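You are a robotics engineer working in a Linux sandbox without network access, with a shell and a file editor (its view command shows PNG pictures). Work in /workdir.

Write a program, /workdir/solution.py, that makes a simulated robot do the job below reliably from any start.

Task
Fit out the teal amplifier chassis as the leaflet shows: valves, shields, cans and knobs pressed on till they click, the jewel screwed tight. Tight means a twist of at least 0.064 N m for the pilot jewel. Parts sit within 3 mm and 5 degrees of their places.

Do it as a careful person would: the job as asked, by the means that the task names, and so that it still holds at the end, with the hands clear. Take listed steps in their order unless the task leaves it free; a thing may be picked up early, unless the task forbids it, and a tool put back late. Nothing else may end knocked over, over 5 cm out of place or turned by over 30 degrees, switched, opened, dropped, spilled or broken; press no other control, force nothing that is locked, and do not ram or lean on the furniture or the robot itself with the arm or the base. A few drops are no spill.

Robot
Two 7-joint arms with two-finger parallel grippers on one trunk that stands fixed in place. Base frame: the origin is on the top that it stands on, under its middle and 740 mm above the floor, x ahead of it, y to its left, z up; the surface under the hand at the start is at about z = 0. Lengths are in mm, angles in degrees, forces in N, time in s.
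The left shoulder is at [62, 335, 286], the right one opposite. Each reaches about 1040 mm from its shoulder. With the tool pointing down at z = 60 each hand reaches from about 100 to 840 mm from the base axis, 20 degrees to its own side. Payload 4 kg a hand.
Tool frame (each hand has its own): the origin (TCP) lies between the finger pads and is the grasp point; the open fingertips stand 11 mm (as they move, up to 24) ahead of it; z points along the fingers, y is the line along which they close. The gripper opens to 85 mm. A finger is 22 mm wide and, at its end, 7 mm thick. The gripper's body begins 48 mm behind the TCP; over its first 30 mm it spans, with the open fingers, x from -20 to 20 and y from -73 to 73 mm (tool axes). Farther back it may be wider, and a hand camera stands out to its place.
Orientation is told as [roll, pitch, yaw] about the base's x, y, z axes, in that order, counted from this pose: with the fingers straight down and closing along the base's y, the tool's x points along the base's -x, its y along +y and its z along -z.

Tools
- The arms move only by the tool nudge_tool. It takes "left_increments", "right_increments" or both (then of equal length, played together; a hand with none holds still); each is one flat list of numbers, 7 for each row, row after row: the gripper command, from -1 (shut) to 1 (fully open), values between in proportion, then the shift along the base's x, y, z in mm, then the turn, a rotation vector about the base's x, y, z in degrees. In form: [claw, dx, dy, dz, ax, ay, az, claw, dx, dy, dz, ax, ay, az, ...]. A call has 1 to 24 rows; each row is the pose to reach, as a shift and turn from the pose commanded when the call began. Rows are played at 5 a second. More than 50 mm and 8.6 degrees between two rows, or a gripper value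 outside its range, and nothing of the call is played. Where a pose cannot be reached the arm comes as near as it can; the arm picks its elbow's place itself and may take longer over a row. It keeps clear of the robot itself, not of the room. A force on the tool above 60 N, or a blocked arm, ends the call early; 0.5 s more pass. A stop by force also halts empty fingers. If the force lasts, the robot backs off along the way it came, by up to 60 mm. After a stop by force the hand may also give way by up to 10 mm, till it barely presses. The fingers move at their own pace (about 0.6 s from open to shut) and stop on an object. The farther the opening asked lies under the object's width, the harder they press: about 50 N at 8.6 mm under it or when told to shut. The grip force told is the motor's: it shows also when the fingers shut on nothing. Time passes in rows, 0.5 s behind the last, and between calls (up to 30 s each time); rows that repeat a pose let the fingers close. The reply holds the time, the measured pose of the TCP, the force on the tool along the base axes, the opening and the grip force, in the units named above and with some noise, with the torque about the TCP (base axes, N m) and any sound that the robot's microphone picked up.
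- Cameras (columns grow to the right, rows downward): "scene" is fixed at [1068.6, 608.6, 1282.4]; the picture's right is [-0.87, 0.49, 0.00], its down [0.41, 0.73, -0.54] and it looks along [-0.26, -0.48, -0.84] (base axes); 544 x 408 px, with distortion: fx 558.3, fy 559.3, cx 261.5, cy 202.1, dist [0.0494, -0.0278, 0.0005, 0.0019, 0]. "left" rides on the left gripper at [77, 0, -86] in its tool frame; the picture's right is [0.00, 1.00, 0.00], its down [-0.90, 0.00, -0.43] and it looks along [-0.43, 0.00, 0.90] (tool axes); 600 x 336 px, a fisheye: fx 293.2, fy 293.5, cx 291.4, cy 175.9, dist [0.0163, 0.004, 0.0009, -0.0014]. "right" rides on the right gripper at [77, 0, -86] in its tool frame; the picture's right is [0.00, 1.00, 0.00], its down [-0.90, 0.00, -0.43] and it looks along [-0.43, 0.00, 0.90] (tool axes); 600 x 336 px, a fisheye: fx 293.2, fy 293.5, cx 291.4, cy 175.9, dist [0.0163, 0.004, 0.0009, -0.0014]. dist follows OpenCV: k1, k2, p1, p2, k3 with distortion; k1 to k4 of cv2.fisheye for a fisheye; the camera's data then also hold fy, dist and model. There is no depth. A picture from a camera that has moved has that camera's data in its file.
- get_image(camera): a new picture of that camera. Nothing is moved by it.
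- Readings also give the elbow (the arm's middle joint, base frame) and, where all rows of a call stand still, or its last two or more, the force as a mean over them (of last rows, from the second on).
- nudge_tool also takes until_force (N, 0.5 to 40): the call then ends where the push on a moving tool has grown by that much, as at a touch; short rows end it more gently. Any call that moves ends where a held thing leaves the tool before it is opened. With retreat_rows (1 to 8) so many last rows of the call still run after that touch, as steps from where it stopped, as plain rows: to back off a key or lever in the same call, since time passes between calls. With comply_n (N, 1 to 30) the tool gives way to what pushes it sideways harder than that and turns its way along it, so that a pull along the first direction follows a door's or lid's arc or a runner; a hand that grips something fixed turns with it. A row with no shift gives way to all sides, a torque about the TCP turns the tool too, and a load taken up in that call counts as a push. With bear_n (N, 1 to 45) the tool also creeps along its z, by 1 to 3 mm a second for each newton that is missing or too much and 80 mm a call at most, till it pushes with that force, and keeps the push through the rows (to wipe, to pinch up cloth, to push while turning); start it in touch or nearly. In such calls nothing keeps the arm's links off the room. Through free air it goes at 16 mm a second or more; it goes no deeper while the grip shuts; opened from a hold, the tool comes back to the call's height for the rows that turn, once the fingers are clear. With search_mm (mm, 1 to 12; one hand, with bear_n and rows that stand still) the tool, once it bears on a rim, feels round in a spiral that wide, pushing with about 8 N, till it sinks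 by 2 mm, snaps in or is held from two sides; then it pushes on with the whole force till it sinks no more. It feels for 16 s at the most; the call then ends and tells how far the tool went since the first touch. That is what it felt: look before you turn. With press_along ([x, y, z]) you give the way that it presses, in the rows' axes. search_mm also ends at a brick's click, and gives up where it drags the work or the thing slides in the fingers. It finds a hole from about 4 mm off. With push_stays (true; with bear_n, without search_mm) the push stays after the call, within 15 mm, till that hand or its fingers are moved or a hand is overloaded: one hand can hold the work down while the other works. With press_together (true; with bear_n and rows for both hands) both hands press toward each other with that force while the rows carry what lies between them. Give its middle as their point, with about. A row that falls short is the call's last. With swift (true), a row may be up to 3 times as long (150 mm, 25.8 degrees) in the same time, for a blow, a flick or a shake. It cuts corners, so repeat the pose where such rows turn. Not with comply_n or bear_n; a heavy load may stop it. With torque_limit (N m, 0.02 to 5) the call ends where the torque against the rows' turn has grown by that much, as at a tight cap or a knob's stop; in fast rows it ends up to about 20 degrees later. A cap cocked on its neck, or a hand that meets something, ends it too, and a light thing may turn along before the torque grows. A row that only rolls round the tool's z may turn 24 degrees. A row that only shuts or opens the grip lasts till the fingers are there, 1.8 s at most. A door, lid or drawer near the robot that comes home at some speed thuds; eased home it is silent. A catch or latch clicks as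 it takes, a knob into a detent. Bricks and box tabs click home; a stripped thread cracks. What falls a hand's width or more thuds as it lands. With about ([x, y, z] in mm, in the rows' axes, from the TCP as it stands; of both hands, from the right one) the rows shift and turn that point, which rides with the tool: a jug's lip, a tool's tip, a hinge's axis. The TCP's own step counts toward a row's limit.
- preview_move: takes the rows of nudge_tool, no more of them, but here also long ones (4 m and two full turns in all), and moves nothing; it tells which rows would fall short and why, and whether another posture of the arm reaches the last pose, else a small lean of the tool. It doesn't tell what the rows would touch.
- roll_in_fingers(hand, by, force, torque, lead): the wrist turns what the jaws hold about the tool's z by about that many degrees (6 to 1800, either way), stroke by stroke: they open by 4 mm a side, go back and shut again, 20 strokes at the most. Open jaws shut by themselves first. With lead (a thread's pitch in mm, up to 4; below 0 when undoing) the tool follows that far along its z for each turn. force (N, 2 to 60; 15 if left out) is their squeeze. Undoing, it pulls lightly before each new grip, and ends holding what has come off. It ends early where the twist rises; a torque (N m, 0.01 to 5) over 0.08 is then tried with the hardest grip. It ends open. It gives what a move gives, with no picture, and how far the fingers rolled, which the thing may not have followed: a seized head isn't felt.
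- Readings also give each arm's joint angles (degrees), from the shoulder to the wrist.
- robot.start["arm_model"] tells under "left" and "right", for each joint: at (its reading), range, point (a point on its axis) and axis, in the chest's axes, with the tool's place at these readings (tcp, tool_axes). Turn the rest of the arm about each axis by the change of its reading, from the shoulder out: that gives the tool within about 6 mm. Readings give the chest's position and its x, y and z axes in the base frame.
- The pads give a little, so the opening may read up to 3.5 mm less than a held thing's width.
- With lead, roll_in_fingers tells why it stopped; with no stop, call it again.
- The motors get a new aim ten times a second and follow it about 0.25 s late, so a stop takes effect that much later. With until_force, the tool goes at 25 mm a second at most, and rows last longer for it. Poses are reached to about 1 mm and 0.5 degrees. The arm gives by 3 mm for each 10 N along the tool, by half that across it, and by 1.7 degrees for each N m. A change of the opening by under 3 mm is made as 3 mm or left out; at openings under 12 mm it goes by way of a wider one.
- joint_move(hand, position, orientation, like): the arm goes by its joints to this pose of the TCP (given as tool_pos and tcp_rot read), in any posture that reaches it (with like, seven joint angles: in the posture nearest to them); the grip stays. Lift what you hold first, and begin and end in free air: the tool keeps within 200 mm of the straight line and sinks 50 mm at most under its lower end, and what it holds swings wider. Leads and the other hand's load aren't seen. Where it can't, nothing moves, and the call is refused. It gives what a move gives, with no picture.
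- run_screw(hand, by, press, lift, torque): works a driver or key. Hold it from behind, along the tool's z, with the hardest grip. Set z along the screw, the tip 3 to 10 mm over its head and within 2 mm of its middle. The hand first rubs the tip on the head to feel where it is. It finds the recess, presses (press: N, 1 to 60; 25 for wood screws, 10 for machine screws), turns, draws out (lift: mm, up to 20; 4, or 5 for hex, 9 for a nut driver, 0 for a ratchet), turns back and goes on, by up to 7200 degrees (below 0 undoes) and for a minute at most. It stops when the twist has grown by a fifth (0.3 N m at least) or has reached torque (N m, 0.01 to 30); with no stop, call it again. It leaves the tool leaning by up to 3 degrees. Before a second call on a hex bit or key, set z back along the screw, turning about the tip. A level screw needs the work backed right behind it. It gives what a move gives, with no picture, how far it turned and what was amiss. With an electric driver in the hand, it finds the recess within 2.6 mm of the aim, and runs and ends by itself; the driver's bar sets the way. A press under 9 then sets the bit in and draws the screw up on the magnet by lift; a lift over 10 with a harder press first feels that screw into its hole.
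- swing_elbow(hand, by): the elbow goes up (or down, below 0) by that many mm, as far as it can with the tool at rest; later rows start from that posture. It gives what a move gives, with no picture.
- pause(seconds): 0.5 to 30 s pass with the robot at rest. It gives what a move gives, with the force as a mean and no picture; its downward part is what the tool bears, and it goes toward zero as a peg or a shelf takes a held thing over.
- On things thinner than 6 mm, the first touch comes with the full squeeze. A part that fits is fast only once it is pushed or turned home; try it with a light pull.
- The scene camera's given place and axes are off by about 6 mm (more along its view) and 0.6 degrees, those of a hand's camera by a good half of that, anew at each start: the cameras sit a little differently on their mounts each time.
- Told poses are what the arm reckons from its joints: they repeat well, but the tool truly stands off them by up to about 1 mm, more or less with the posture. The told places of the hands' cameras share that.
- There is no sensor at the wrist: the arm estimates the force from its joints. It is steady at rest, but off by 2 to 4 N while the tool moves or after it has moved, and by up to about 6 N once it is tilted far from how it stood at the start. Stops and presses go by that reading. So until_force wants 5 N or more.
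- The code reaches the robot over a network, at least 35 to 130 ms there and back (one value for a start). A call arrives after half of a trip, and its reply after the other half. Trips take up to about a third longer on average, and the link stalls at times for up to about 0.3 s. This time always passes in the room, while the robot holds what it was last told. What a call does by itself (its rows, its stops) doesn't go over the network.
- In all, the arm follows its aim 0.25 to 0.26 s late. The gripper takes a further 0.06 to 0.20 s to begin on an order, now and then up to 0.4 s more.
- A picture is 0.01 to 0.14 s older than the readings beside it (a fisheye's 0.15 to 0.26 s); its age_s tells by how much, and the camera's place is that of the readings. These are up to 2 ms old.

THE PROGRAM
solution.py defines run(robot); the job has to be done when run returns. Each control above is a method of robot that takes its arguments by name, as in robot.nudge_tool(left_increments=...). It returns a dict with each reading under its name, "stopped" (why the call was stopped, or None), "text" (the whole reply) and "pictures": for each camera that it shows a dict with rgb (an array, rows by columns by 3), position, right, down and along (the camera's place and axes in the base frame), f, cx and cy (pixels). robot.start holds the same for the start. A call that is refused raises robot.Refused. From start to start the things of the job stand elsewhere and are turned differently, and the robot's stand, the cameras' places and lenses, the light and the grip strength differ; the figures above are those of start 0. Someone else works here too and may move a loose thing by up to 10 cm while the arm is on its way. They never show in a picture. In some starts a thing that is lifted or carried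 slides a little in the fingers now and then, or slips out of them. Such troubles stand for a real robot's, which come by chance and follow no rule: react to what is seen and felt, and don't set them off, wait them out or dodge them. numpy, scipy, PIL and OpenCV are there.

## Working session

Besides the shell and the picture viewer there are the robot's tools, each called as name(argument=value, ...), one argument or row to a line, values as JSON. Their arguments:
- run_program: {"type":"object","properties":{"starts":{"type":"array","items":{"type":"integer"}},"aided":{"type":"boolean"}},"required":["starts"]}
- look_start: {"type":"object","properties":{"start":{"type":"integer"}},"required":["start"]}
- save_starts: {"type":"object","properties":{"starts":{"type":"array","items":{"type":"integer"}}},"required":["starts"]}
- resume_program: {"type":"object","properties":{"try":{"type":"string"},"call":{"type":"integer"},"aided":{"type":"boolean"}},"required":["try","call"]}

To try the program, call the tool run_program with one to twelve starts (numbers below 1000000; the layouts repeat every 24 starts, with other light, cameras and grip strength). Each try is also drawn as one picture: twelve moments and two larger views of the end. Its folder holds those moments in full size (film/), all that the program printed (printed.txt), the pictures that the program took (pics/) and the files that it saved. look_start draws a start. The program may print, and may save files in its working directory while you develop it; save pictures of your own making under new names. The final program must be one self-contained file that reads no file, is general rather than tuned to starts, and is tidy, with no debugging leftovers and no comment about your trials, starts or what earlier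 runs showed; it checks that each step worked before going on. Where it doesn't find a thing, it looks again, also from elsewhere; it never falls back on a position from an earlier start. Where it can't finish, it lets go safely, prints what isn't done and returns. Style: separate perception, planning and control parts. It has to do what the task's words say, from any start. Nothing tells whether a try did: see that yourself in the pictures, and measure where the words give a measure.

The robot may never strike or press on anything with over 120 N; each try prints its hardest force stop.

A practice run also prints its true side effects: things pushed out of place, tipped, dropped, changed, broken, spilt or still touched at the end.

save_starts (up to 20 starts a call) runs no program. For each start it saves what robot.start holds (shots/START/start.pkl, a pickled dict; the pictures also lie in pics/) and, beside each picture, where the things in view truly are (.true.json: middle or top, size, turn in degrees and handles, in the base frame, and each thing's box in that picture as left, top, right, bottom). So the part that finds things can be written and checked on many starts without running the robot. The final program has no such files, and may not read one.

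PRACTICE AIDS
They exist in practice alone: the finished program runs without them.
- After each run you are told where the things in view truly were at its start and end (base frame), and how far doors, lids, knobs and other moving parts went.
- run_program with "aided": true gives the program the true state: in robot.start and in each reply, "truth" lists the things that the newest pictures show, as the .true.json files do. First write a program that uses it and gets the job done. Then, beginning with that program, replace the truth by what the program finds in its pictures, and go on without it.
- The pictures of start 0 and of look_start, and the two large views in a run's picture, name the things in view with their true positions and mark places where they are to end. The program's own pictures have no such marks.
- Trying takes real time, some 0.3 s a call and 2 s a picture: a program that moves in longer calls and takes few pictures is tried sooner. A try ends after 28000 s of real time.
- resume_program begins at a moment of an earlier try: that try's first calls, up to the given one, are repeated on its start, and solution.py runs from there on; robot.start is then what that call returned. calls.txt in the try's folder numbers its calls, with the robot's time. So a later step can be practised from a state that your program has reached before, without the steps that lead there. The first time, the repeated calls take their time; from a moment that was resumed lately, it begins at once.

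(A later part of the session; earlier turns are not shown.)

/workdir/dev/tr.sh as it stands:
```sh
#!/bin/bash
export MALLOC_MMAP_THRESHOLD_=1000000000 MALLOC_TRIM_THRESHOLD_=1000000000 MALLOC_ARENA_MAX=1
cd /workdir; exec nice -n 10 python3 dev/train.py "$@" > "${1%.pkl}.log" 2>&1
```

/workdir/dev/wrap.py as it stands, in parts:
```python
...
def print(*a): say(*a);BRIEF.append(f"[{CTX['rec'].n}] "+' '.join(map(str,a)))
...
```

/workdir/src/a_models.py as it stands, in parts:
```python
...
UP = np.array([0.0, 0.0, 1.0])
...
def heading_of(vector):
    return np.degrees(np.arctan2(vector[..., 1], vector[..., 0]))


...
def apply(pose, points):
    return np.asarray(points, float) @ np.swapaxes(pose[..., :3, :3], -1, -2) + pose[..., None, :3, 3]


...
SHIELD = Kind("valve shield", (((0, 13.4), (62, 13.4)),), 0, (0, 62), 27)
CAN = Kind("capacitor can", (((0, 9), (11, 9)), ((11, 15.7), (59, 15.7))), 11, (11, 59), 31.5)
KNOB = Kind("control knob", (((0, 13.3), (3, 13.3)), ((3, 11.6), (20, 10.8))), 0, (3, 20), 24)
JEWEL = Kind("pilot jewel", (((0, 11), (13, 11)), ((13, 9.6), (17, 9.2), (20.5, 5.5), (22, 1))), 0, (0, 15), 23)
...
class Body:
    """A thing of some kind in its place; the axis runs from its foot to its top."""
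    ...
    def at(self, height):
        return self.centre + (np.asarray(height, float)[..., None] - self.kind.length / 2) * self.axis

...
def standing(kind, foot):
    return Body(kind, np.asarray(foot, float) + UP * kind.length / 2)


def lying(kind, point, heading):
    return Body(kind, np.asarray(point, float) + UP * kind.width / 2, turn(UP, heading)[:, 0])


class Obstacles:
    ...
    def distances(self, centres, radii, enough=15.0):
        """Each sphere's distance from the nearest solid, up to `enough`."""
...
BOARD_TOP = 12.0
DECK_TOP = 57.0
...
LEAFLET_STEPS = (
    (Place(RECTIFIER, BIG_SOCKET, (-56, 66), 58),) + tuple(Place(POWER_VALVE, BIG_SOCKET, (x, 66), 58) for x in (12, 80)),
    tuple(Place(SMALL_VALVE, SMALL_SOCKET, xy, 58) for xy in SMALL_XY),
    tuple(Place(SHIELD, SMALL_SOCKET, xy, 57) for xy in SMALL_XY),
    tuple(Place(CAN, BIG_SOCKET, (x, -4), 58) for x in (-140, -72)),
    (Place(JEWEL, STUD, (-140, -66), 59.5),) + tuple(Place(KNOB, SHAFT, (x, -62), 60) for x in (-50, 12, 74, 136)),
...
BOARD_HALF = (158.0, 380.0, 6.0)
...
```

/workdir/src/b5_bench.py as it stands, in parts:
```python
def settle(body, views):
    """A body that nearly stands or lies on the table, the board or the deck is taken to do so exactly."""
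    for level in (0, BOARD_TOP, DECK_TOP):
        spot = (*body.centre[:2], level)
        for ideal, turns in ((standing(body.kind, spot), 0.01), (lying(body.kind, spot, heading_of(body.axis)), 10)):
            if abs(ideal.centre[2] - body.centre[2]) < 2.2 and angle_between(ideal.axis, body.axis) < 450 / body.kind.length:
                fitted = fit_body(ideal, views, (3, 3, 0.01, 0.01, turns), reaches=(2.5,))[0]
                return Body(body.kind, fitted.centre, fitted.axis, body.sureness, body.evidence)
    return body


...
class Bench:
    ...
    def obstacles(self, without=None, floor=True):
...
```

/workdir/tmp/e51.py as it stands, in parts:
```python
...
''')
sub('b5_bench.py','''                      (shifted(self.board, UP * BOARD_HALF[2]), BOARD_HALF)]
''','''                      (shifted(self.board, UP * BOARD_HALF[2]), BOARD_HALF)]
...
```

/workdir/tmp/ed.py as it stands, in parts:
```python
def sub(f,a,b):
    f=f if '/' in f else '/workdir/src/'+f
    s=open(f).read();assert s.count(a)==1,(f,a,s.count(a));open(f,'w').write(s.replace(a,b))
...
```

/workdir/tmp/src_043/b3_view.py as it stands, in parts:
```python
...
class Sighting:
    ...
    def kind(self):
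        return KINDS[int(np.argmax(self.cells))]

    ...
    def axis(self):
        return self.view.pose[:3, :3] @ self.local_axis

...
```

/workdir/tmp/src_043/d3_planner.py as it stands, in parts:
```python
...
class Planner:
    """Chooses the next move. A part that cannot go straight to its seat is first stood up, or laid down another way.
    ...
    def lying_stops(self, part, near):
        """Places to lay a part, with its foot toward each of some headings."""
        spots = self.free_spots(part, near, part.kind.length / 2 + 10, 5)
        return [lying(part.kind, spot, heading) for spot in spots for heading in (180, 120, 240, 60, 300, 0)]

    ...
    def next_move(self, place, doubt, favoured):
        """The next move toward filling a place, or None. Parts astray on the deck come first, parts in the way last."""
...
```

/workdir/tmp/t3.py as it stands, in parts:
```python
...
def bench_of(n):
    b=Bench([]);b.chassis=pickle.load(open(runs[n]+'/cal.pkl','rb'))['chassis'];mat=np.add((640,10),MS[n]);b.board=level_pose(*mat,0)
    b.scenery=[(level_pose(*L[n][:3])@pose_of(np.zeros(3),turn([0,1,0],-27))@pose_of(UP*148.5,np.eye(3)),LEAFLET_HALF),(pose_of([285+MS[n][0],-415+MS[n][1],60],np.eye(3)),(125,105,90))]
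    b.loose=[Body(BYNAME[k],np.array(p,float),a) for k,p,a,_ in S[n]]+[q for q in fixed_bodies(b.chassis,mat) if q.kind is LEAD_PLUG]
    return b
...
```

```bash
cd /workdir; ls -la dev/tr.sh; (SKIP="045_start209.pkl 045_start196.pkl 043_start96.pkl" setsid bash dev/tr.sh nets/n8.pkl 16000 nets/n7.pkl 0.007 2 0.25 >tmp/tr.out 2>&1 &); sleep 60; cat tmp/tr.out nets/n8.log; free -m
```

```text
-rwxr-xr-x 1 agent agent 184 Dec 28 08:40 dev/tr.sh
bash: line 344: setsid: command not found
               total        used        free      shared  buff/cache   available
Mem:            3984         379        3530          13         343        3605
Swap:              0           0           0
cat: nets/n8.log: No such file or directory
```

```bash
cd /workdir; (SKIP="045_start209.pkl 045_start196.pkl 043_start96.pkl" nohup bash dev/tr.sh nets/n8.pkl 16000 nets/n7.pkl 0.007 2 0.25 >tmp/tr.out 2>&1 &); sleep 60; cat tmp/tr.out nets/n8.log; free -m
```

```text
12820 156479
20 11 ce 0.5378 off 5.84 axis 0.286
               total        used        free      shared  buff/cache   available
Mem:            3984        1744        1076          13        1432        2240
Swap:              0           0           0
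```

```bash
cd /workdir && cat > tmp/e52.py <<'E'
from ed import *
sub('b5_bench.py','''    """A body that nearly stands or lies on the table, the board or the deck is taken to do so exactly."""
    for level in (0, BOARD_TOP, DECK_TOP):
        spot = (*body.centre[:2], level)
        for ideal, turns in ((standing(body.kind, spot), 0.01), (lying(body.kind, spot, heading_of(body.axis)), 10)):
''','''    """A body that nearly stands on one of its ends or lies on the table, the board or the deck is taken to do so exactly."""
    for level in (0, BOARD_TOP, DECK_TOP):
        spot = (*body.centre[:2], level)
        on_end = Body(body.kind, standing(body.kind, spot).centre, np.copysign(UP, body.axis[2]))
        for ideal, turns in ((on_end, 0.01), (lying(body.kind, spot, heading_of(body.axis)), 10)):
''')
sub('d3_planner.py','for heading in (180, 120, 240, 60, 300, 0)]','for heading in (180, 120, 240, 90, 270, 60, 300, 0)]')
E
cd tmp; python3 e52.py; cat > mc.py <<'E'
from t3 import *
seed=int(sys.argv[1]);rng=np.random.default_rng(seed);T0=time.time();res=collections.defaultdict(list);bad=[]
def random_part(b,kind,where):
    O=b.obstacles(floor=False)
    for _ in range(1000):
        if where=='deck': p=apply(b.chassis,[(rng.uniform(-175,175),rng.uniform(-90,90),57)])[0]
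        else:
            L=np.array([rng.uniform(-260,180),rng.uniform(-470,470),0]);p=apply(b.board,[L])[0];p[2]=12*np.all(abs(L[:2])<BOARD_HALF[:2])
        att=rng.choice(['up','down','lie'],p={KNOB:(.2,.4,.4),JEWEL:(.3,0,.7),SHIELD:(.1,.1,.8),CAN:(0,.15,.85)}.get(kind,(0,0,1)))
        q=lying(kind,p,rng.uniform(0,360)) if att=='lie' else Body(kind,p+UP*kind.length/2,UP*(1 if att=='up' else -1))
        r=kind.width/2;P=q.at(np.linspace(min(r,kind.length/2)*.5,kind.length-min(r,kind.length/2)*.5,5))
        out=(abs(apply(np.linalg.inv(b.board),P)[:,:2])-BOARD_HALF[:2]).max(1)
        if where!='deck' and not(out.max()<-4 or out.min()>r): continue
        if O.distances(P+UP*(.6 if att=='lie' else 0),r if att=='lie' else 0).min()>(0 if att=='lie' else min(r,4 if where=='deck' else r)): return q,att
while time.time()-T0<float(sys.argv[2]):
    n=rng.integers(24);b=bench_of(n);where=rng.choice(['bench','deck'],p=(.8,.2) if len(sys.argv)<5 else (0,1))
    si=rng.integers(5) if len(sys.argv)<4 or sys.argv[3]=='all' else int(sys.argv[3]);order=[p for st in LEAFLET_STEPS[:si] for p in st];st=[LEAFLET_STEPS[si][k] for k in rng.permutation(len(LEAFLET_STEPS[si]))];place=st[-1];b.fitted=order+st[:-1]
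    for p in b.fitted+[place]: b.loose.remove([q for q in b.loose if q.kind is p.kind][0])
    part,att=random_part(b,place.kind,where);b.loose.append(part);P=Planner(b);s='';first=part
    for it in range(7):
        m=P.next_move(place,0,[])
        if not m: s+='!';break
        s+='S' if m.final else 'x' if m.part.kind is not place.kind else 'U' if m.goal.tilt<1 else 'L' if abs(m.goal.tilt-90)<1 else 'H';b.loose.remove(m.part)
        if m.final: break
        b.loose.append(m.goal)
    res[(place.kind.name,str(where),str(att))].append(s)
    if s[-1]!='S': bad.append((int(n),place,b.fitted,first,s));print(n,place.kind.name,where,att,first.centre.round(),apply(np.linalg.inv(b.chassis if where=='deck' else b.board),[first.centre])[0][:2].round(),round(heading_of(first.axis)),s,flush=True)
for k in sorted(res): print(k,dict(collections.Counter(res[k])))
pickle.dump([(n,[(p.kind.name,p.xy) for p in [pl]+f],q.centre,q.axis,s) for n,pl,f,q,s in bad],open(f'/workdir/tmp/mc{seed}.pkl','wb'))
E
OMP_NUM_THREADS=1 OPENBLAS_NUM_THREADS=1 python3 mc.py 1 540 4
```

```text
11 control knob deck down [681.  -7.  67.] [-16. -66.] -180 !
1 control knob bench down [ 333. -263.   10.] [-257. -223.] -180 !
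14 control knob bench down [ 687. -189.   22.] [  97. -149.] -180 !
22 pilot jewel bench up [ 350. -346.   11.] [-240. -306.] 0 !
0 pilot jewel deck lie [547. -12.  68.] [-40. -29.] 151 !
15 control knob deck up [685. -44.  67.] [46. 21.] 0 !
22 control knob deck up [ 578. -229.   67.] [-155.   25.] 0 !
13 control knob deck up [ 573. -131.   67.] [107.  60.] 0 !
13 control knob deck down [ 451. -173.   67.] [168. -54.] -180 LLLLLLL
17 control knob bench down [ 764. -128.   10.] [174. -88.] -180 !
2 control knob deck down [762.  38.  67.] [-77.  38.] -180 !
20 control knob bench down [ 367. -216.   10.] [-223. -176.] -180 !
7 control knob deck down [609.  32.  67.] [-27.   6.] -180 !
9 control knob bench down [841. 144.  22.] [151.  84.] -180 !
14 control knob bench down [678. 429.  10.] [ 88. 469.] -180 !
19 control knob deck down [527. -15.  67.] [113.  50.] -180 !
19 control knob deck down [658. -18.  67.] [-19.  41.] -180 !
8 control knob deck down [562. 125.  67.] [114.  54.] -180 !
2 pilot jewel deck lie [579.  56.  69.] [105.  26.] 144 !
23 pilot jewel bench lie [567. 216.  24.] [-73. 206.] 39 LLLLLLL
12 control knob bench lie [387. -81.  12.] [-203.  -41.] -146 LLLLLLL
23 control knob deck down [619. -25.  67.] [-51. -15.] -180 !
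13 pilot jewel deck up [583.  69.  68.] [-92.  37.] 0 !
10 control knob bench up [348.  43.  10.] [-242.  -17.] 0 !
4 pilot jewel deck lie [657. -42.  68.] [65. 38.] 82 !
1 control knob deck down [ 572. -147.   67.] [-6. 45.] -180 !
3 control knob deck down [617.  24.  67.] [-11. -74.] -180 !
20 control knob bench lie [ 653. -506.   12.] [  63. -466.] 60 !
5 control knob bench down [ 717. -449.   10.] [  77. -459.] -180 !
6 control knob bench down [720. 219.  22.] [ 80. 209.] -180 !
0 control knob bench down [414. 264.  10.] [-176.  304.] -180 !
18 control knob bench down [725. 447.  10.] [ 85. 437.] -180 !
18 control knob bench down [ 779. -177.   22.] [ 139. -187.] -180 !
15 pilot jewel deck lie [697. -56.  68.] [57. 33.] -7 !
6 control knob deck down [678. -63.  67.] [-73. -62.] -180 !
1 control knob deck down [659. -79.  67.] [-92. -23.] -180 !
10 control knob deck up [586.  91.  67.] [-10.  75.] 0 !
0 control knob bench down [351.  79.  10.] [-239.  119.] -180 !
20 pilot jewel deck up [538.  32.  68.] [-95.  -8.] 0 !
5 pilot jewel deck lie [528.  -2.  68.] [ -8. -75.] 28 LLLLLLL
5 control knob bench down [ 773. -232.   22.] [ 133. -242.] -180 !
11 pilot jewel deck lie [ 658. -126.   68.] [-135.  -43.] 38 LLLLLLL
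11 control knob bench down [728.  69.  22.] [88. 59.] -180 !
8 control knob deck down [698. 170.  67.] [159. -82.] -180 !
8 control knob deck down [704. -63.  67.] [-74. -88.] -180 !
7 control knob deck down [594. 136.  67.] [78. 22.] -180 !
1 control knob deck lie [ 668. -130.   69.] [-101.   28.] 17 !
9 control knob bench down [766. 138.  22.] [76. 78.] -180 !
('control knob', 'bench', 'down') {'LLUS': 11, 'LUS': 23, '!': 15, 'LS': 11}
('control knob', 'bench', 'lie') {'US': 32, 'LUS': 23, 'LS': 2, 'LLLLLLL': 1, 'LLUS': 1, '!': 1, 'LLLS': 1}
('control knob', 'bench', 'up') {'S': 24, '!': 1}
('control knob', 'deck', 'down') {'!': 14, 'LUS': 4, 'LLLLLLL': 1, 'LLUS': 2, 'LS': 1}
('control knob', 'deck', 'lie') {'LUS': 5, '!': 1}
('control knob', 'deck', 'up') {'!': 4, 'S': 6}
('pilot jewel', 'bench', 'lie') {'US': 5, 'LUS': 11, 'LLLLLLL': 1, 'LLLUS': 1, 'LLLLS': 1}
('pilot jewel', 'bench', 'up') {'S': 8, '!': 1}
('pilot jewel', 'deck', 'lie') {'!': 4, 'US': 1, 'LS': 1, 'LLLLLLL': 2, 'LLUS': 1}
('pilot jewel', 'deck', 'up') {'S': 4, '!': 2}
```

```bash
cd /workdir; tail -n 3 nets/n8.log; wc -l src/*.py | tail -n 20; free -m; nproc
```

```text
500 245 ce 0.6839 off 6.75 axis 0.322
750 361 ce 0.6811 off 6.73 axis 0.317
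1000 501 ce 0.6810 off 6.77 axis 0.325
   257 src/a_models.py
    49 src/b1_camera.py
    60 src/b2_network.py
   135 src/b3_view.py
   167 src/b4_fit.py
   171 src/b5_bench.py
    90 src/c_kinematics.py
   103 src/d1_routes.py
   161 src/d2_grasps.py
   116 src/d3_planner.py
   219 src/e_control.py
   447 src/f_job.py
   667 src/z_weights.py
  2642 total
               total        used        free      shared  buff/cache   available
Mem:            3984        1761        2075          13         415        2223
Swap:              0           0           0
2
```

```bash
cd /workdir; cat src/d3_planner.py
```

```text
@dataclass
class Move:
    """One arm takes a part by a grasp and carries it to a goal: its seat on the chassis, or a stop on the board."""
    merit: float
    side: str
    part: Body
    grasp: np.ndarray
    goal: Body
    final: bool


def hover_for(kind):
    """How high over its seat a part is clear of what it goes on."""
    return 66.0 if kind is SHIELD else 22.0


class Planner:
    """Chooses the next move. A part that cannot go straight to its seat is first stood up, or laid down another way.

    `balked` holds the points where a grasp has failed.
    """

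    GOOD_MERIT = 9.0
    COST_OF_STOP = 3.0

    def __init__(self, bench):
        self.bench, self.balked = bench, []
        self.chance = np.random.default_rng(0)

    def free_spots(self, part, near, room, count):
        """Well spaced points on the board with some room round them: the roomy ones and those near a point first."""
        grid = apply(self.bench.board, [(x, y, BOARD_TOP) for x in range(-135, 136, 15) for y in range(-345, 346, 15)])
        free = self.bench.obstacles(part, floor=False).distances(grid + 6 * UP, 0, room + 35)
        cost = np.where(free > room, np.linalg.norm(grid - near, axis=1) / 8 - free, np.inf)
        spots = []
        while len(spots) < count and np.isfinite(cost.min()):
            spots.append(grid[np.argmin(cost)])
            cost[np.linalg.norm(grid - spots[-1], axis=1) < 60] = np.inf
        return spots

    def upright_stops(self, part, near):
        return [standing(part.kind, spot) for spot in self.free_spots(part, near, part.kind.radius + 12, 8)]

    def lying_stops(self, part, near):
        """Places to lay a part, with its foot toward each of some headings."""
        spots = self.free_spots(part, near, part.kind.length / 2 + 10, 5)
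        return [lying(part.kind, spot, heading) for spot in spots for heading in (180, 120, 240, 90, 270, 60, 300, 0)]

    def stops_for(self, part):
        """Places to put a held part out of the way: upright, lying, or else as it hangs."""
        middle = self.bench.board[:3, 3] + (part.centre - self.bench.board[:3, 3]) * [0, 1, 0]
        lift = abs(part.axis[2]) * part.kind.length / 2 + np.hypot(*part.axis[:2]) * part.kind.radius
        hanging = [Body(part.kind, spot + UP * lift, part.axis) for spot in self.free_spots(part, middle, part.kind.length / 2 + 10, 5)]
        return self.upright_stops(part, middle) + self.lying_stops(part, middle) + hanging

    def move_for(self, part, place, doubt=0.0):
        """The first move of the best chain that brings a part to a place, or None. Doubt varies the choice of grip."""
        obstacles, seat = self.bench.obstacles(part), self.bench.seat(place)
        grips, firmness = grips_of(part.kind)
        firmness = firmness + doubt * self.chance.standard_normal(len(grips))
        here = Holds(part, grips, obstacles)
        if max(merit.max() for merit in here.merit.values()) == -np.inf:
            return None

        def chain(start, target, outlook, cost):
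            """A chain is as good as its worst move, less a cost for each stop."""
            merit, side, grip = start.link(target, firmness)
            return Move(min(merit, outlook) + merit / 50 - cost, side, part, start.poses[side][grip], target.body, cost == 0)

        targets = [(Holds(seat, grips, obstacles, hover_for(place.kind) + 10), np.inf, 0)]
        best, near = chain(here, *targets[0]), (part.centre + seat.centre) / 2
        best.merit -= 0 if part.rests_flat else 2 * self.COST_OF_STOP
        for tier, stops in enumerate((self.upright_stops, self.lying_stops), 1):
            if best.merit > self.GOOD_MERIT - (tier - 1) * 2 * self.COST_OF_STOP:
                break
            onward = list(targets)
            for stop in stops(part, near):
                there = Holds(stop, grips, obstacles)
                outlook = max(chain(there, *target).merit for target in onward)
                if outlook > -np.inf:
                    targets.append((there, outlook, self.COST_OF_STOP + (tier - 1)))
                    best = max(best, chain(here, *targets[-1]), key=lambda move: move.merit)
                    if best.merit > self.GOOD_MERIT - tier * self.COST_OF_STOP + 1:
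                        break
        return best if best.merit > -np.inf else None

    def move_aside(self, part, grips, firmness):
        """The best move that takes a part, with one of some grips, to a roomy place on the board, or None."""
        obstacles = self.bench.obstacles(part)
        here = Holds(part, grips, obstacles)
        links = [(*here.link(Holds(stop, grips, obstacles), firmness), stop) for stop in self.stops_for(part)]
        merit, side, grip, stop = max(links, key=lambda link: link[0], default=(-np.inf, None, None, None))
        return Move(merit / 10, side, part, here.poses[side][grip], stop, False) if merit > -np.inf else None

    def move_of(self, part, place, doubt):
        """A move toward the place, or aside for a part of another kind. One that is hemmed in is taken by its ends."""
        failures = sum(np.linalg.norm(point - part.centre) < 15 for point in self.balked)
        ways = [lambda: self.move_for(part, place, doubt) if part.kind is place.kind else self.move_aside(part, *grips_of(part.kind))]
        if part.kind.length + WIDE_MARGIN < FULL_OPENING:
            ways.insert(0 if failures % 3 == 2 else 1, lambda: self.move_aside(part, *end_grips_of(part.kind)))
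        return next(filter(None, (way() for way in ways)), None)

    def next_move(self, place, doubt, favoured):
        """The next move toward filling a place, or None. Parts astray on the deck come first, parts in the way last."""
        parts = [body for body in self.bench.loose if body.kind in PART_KINDS]
        wanted = [part for part in parts if part.kind is place.kind]
        astray = [part for part in parts if self.bench.is_over_deck(part.centre)]
        in_the_way = [part for part in parts if part not in wanted
                      and any(np.linalg.norm(part.centre - other.centre) < 40 + (part.kind.length + other.kind.length) / 2
                              for other in wanted)]
        for group in (astray, wanted, in_the_way):
            if moves := [move for part in group if (move := self.move_of(part, place, doubt))]:
                return max(moves, key=lambda move: move.merit + 3 * (move.part in favoured))
        return None
```

```bash
cd /workdir; cat src/d2_grasps.py; cat tmp/mc.py
```

```text
ROLLS = pose_of(np.zeros(3), turn(UP, np.arange(0, 360, 15)))
HOVER = 45.0
SLIM_MARGIN, WIDE_MARGIN = 6.0, 16.0


@functools.cache
def grips_of(kind):
    """Tool poses in a part's frame that hold it across its axis, and how firm and balanced each hold is."""
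    lean, height, past = np.array(list(itertools.product(range(-165, 181, 15), np.linspace(*kind.hold, 7), (-1, 2, 5, 10)))).T
    rotations, tip = turn([0, 1, 0], lean) @ TOOL_DOWN, tip_ahead(kind.width)
    grips = pose_of(UP * (height - kind.length / 2)[:, None] - rotations[:, :, 2] * (tip - past)[:, None], rotations)
    heights = np.arange(*kind.hold) + 0.5 - kind.length / 2
    line = apply(np.linalg.inv(grips), heights[:, None] * UP)
    touched = (abs(line[..., 0]) < PAD_HALF_WIDTH - 1) & (line[..., 2] < tip - 1) & (line[..., 2] > tip - PAD_LENGTH)
    length = touched.sum(axis=1)
    offset = abs(touched @ heights) / np.maximum(length, 1)
    room = Obstacles(bodies=[Body(kind, np.zeros(3))]).gap(grips, hand_spheres(2 * kind.radius + SLIM_MARGIN))
    usable = (length >= 7) & (room > 1.5)
    return grips[usable], (4 * np.minimum(length / min(20, len(heights) - 4), 1) - offset / 12)[usable]


def end_grips_of(kind):
    """Tool poses in a part's frame that hold it by its two ends, and how firm each hold is."""
    flip, past, beside = np.array(list(itertools.product((-90, 90), (3, 5, 8), (-7, -4, 0, 4, 7)))).T
    rotations = turn([1, 0, 0], flip)
    positions = rotations[:, :, 0] * beside[:, None] - rotations[:, :, 2] * (tip_ahead(kind.length) - past)[:, None]
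    return pose_of(positions, rotations), past / 4 - abs(beside) / 5


def widest_opening(part, pose, obstacles, margin):
    """The widest opening, up to a margin round a part, for which the hand is about as clear as it can be."""
    openings = np.minimum(part.span(pose[:3, 1]) + np.linspace(margin, SLIM_MARGIN, 7), FULL_OPENING)
    gaps = np.array([obstacles.gap(pose, hand_spheres(opening), 4) for opening in openings])
    return openings[np.argmax(gaps > gaps.max() - 0.8)]


def sidestepped(part, grasp, obstacles):
    """A grasp of a part that lies on its side, moved a little along the closing line if that gives a finger more room."""
    if max(abs(part.axis[2]), abs(part.axis @ grasp[:3, 1])) > 0.7:
        return grasp
    grasps = shifted(grasp, np.outer((0, -1.3, 1.3), grasp[:3, 1]))
    gaps = obstacles.gap(grasps, hand_spheres(2 * part.kind.radius + SLIM_MARGIN), 4)
    return grasps[np.argmax(gaps > gaps.max() - 0.6)]


class Holds:
    """How well each arm can hold a body in its place with each of some grips, and the tool poses for that."""

    def __init__(self, body, grips, obstacles, hover=HOVER, sides=tuple(SHOULDERS), least_gap=1.2):
        self.body, self.merit, self.poses = body, {}, {}
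        poses = body.frame @ ROLLS[:, None] @ grips
        lean, slant = angle_between(poses[..., :3, 2], -UP), abs(poses[..., 2, 1])
        ease = {side: np.minimum(Posture(side, poses).ease, Posture(side, shifted(poses, UP * hover)).ease) for side in sides}
        left = (lean < 68) & (slant < 0.72) & (np.max(list(ease.values()), axis=0) > 0)
        span = body.span(poses[0, 0, :3, 1])
        slim, gaps = hand_spheres(span + SLIM_MARGIN), np.zeros((3,) + lean.shape)
        left[left] = obstacles.gap(poses[left], slim[slim[:, 3] < 1], 2) > least_gap
        gaps[0, left] = obstacles.gap(poses[left], slim, 4)
        left &= gaps[0] > least_gap
        left[left] = is_open_above(poses[left], slim[slim[:, 3] > 7], obstacles)
        wide = hand_spheres(span + WIDE_MARGIN)
        gaps[1, left] = obstacles.gap(poses[left], wide[wide[:, 3] < 4], 4)
        gaps[2, left] = obstacles.gap(poses[left], slim[slim[:, 3] > 4], 10)
        room = gaps[0] / 2.5 + np.maximum(gaps[1], 0) / 4 + (gaps[2] - 10) / 6
        for side in sides:
            able, limb_room = left & (ease[side] > 0), np.full(lean.shape, -np.inf)
            limb_room[able] = limb_gap(side, poses[able], obstacles, 30)
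            merit = room + (limb_room - 30) / 8 + np.minimum(ease[side], 15) / 8 - (lean / 45) ** 2 - 5 * slant
            merit[limb_room <= least_gap] = -np.inf
            self.merit[side], self.poses[side] = merit.max(axis=0), poses[merit.argmax(axis=0), np.arange(len(grips))]

    def link(self, other, bonus=0):
        """The best way to carry the body from this place to the other's: (merit, side, grip's number)."""
        totals = {side: merit + other.merit[side] + bonus for side, merit in self.merit.items()}
        return max((total.max(), side, int(total.argmax())) for side, total in totals.items())


def tool_for(held, goal, tool):
    """The tool pose, turned as little as may be from the present one, that brings a held body to a goal."""
    axis = tool[:3, :3] @ held.axis
    rotation = turn(np.cross(axis, goal.axis), angle_between(axis, goal.axis)) @ tool[:3, :3]
    return pose_of(goal.centre - rotation @ held.centre, rotation)


def plan_press(part, obstacles):
    """The arm, the tool pose and the opening with which the fingertips rest on a standing part's top, or None."""
    opening, leans = 0.6 * part.kind.width, np.arange(-40, 41, 8)
    heights, radii = np.transpose(part.kind.pieces[-1])
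    top = np.interp(-opening / 2, -radii, heights) if radii[-1] < opening / 2 else heights[-1]
    rotations = turn([0, 1, 0], leans) @ TOOL_DOWN
    edges = np.column_stack([-np.sign(leans) * PAD_HALF_WIDTH, 0 * leans, np.full(len(leans), tip_ahead(opening))])
    holds = Holds(part, pose_of(UP * (top - part.kind.length / 2) - dot(rotations, edges[:, None]), rotations), obstacles)
    merit, side, grip = holds.link(holds)
    return (side, holds.poses[side][grip], opening) if merit > -np.inf else None


def plan_strokes(part, obstacles):
    """How to screw a standing part: the arm, the tool pose at the start of each stroke and the stroke's angle, or None.

    A leaning tool rolls about another axis than the part's, so its strokes are short.
    """
    spheres, options = hand_spheres(part.kind.width + 12), []
    for lean, stroke in itertools.product(range(-21, 22, 3), (90, 60, 40, 24, 12)):
        if stroke * lean ** 2 < 5500:
            rotation = turn([0, 1, 0], lean) @ TOOL_DOWN
            grip = pose_of(part.at(4 + abs(lean) / 6) - part.centre - rotation[:, 2] * tip_ahead(part.kind.width), rotation)
            poses = part.frame @ ROLLS[:, None] @ grip @ pose_of(np.zeros(3), turn(UP, np.linspace(-stroke / 2, stroke / 2, 7)))
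            gaps = obstacles.gap(poses, spheres[spheres[:, 3] > 4], 8).min(axis=1)
            for side in SHOULDERS:
                ease = np.minimum(Posture(side, poses).ease, Posture(side, shifted(poses, UP * 20)).ease).min(axis=1)
                merits = np.where((gaps > 2) & (ease > 0), gaps + np.minimum(ease, 10) / 3 + stroke / 15 - abs(lean), -np.inf)
                options.append((merits.max(), side, poses[merits.argmax(), 0], stroke))
    best = max(options, key=lambda option: option[0])
    return best[1:] if best[0] > -np.inf else None


class MouthSearch:
    """The dabs of a part's foot on its mount, and where to dab next. Heights are counted from the seat.

    A socket draws a plug in from some way off, but may let it sink only a little before the catch. So a plug that
    lies a little low and does not click is dabbed aside once, to feel how high the rim is. A shield that is far off is nudged
    toward the mouth by the valve inside it.
    """

    OFFSETS = np.array(list(itertools.product(np.arange(-6, 6.1, 0.25), repeat=2)))

    def __init__(self, place):
        self.place, self.dabs, self.nudges = place, [], []
        self.reach = 1.0 if place.kind is CAN else 1.6 if place.kind.plug else 0.8

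    @property
    def rim(self):
        felt = max((height for _, _, height in self.dabs[-4:]), default=-np.inf)
        if self.place.kind.plug and len(self.dabs) > 1:
            return min(felt, self.place.rim + 4)
        return np.clip(felt, self.place.rim, self.place.rim + 4)

    @property
    def clearance(self):
        return max(self.rim, self.place.rim) + 4

    def is_low(self, height):
        return height < self.rim - 1.8

    def is_in(self, height):
        if self.place.kind.plug:
            return height < self.rim - (0.45 * (self.place.rim - 3) if len(self.dabs) > 1 else 5.5)
        return height < self.rim - 0.45 * self.place.rim

    def next_spot(self, aim, sideways):
        if len(self.dabs) == 1 and self.is_low(self.dabs[0][2]):
            return aim + 4.5 * unit(sideways)
        spots, chance = aim + self.OFFSETS, (1 + np.sum(self.OFFSETS ** 2, axis=1) / 5) ** -3
        for tried, ended, height in self.dabs:
            away = np.linalg.norm(spots - np.array([tried, ended])[:, None], axis=-1) / self.reach
            chance *= 1 + 1e4 * np.exp(-8 * away[1] ** 2) if self.is_in(height) else 1 - 0.95 * np.exp(-away.min(axis=0) ** 4)
        for tried, direction in self.nudges:
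            chance *= np.where((spots - tried) @ direction > 1, 1, 0.05)
        return spots[np.argmax(chance)]
from t3 import *
seed=int(sys.argv[1]);rng=np.random.default_rng(seed);T0=time.time();res=collections.defaultdict(list);bad=[]
def random_part(b,kind,where):
    O=b.obstacles(floor=False)
    for _ in range(1000):
        if where=='deck': p=apply(b.chassis,[(rng.uniform(-175,175),rng.uniform(-90,90),57)])[0]
        else:
            L=np.array([rng.uniform(-260,180),rng.uniform(-470,470),0]);p=apply(b.board,[L])[0];p[2]=12*np.all(abs(L[:2])<BOARD_HALF[:2])
        att=rng.choice(['up','down','lie'],p={KNOB:(.2,.4,.4),JEWEL:(.3,0,.7),SHIELD:(.1,.1,.8),CAN:(0,.15,.85)}.get(kind,(0,0,1)))
        q=lying(kind,p,rng.uniform(0,360)) if att=='lie' else Body(kind,p+UP*kind.length/2,UP*(1 if att=='up' else -1))
        r=kind.width/2;P=q.at(np.linspace(min(r,kind.length/2)*.5,kind.length-min(r,kind.length/2)*.5,5))
        out=(abs(apply(np.linalg.inv(b.board),P)[:,:2])-BOARD_HALF[:2]).max(1)
        if where!='deck' and not(out.max()<-4 or out.min()>r): continue
        if O.distances(P+UP*(.6 if att=='lie' else 0),r if att=='lie' else 0).min()>(0 if att=='lie' else min(r,4 if where=='deck' else r)): return q,att
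while time.time()-T0<float(sys.argv[2]):
    n=rng.integers(24);b=bench_of(n);where=rng.choice(['bench','deck'],p=(.8,.2) if len(sys.argv)<5 else (0,1))
    si=rng.integers(5) if len(sys.argv)<4 or sys.argv[3]=='all' else int(sys.argv[3]);order=[p for st in LEAFLET_STEPS[:si] for p in st];st=[LEAFLET_STEPS[si][k] for k in rng.permutation(len(LEAFLET_STEPS[si]))];place=st[-1];b.fitted=order+st[:-1]
    for p in b.fitted+[place]: b.loose.remove([q for q in b.loose if q.kind is p.kind][0])
    part,att=random_part(b,place.kind,where);b.loose.append(part);P=Planner(b);s='';first=part
    for it in range(7):
        m=P.next_move(place,0,[])
        if not m: s+='!';break
        s+='S' if m.final else 'x' if m.part.kind is not place.kind else 'U' if m.goal.tilt<1 else 'L' if abs(m.goal.tilt-90)<1 else 'H';b.loose.remove(m.part)
        if m.final: break
        b.loose.append(m.goal)
    res[(place.kind.name,str(where),str(att))].append(s)
    if s[-1]!='S': bad.append((int(n),place,b.fitted,first,s));print(n,place.kind.name,where,att,first.centre.round(),apply(np.linalg.inv(b.chassis if where=='deck' else b.board),[first.centre])[0][:2].round(),round(heading_of(first.axis)),s,flush=True)
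for k in sorted(res): print(k,dict(collections.Counter(res[k])))
pickle.dump([(n,[(p.kind.name,p.xy) for p in [pl]+f],q.centre,q.axis,s) for n,pl,f,q,s in bad],open(f'/workdir/tmp/mc{seed}.pkl','wb'))
```

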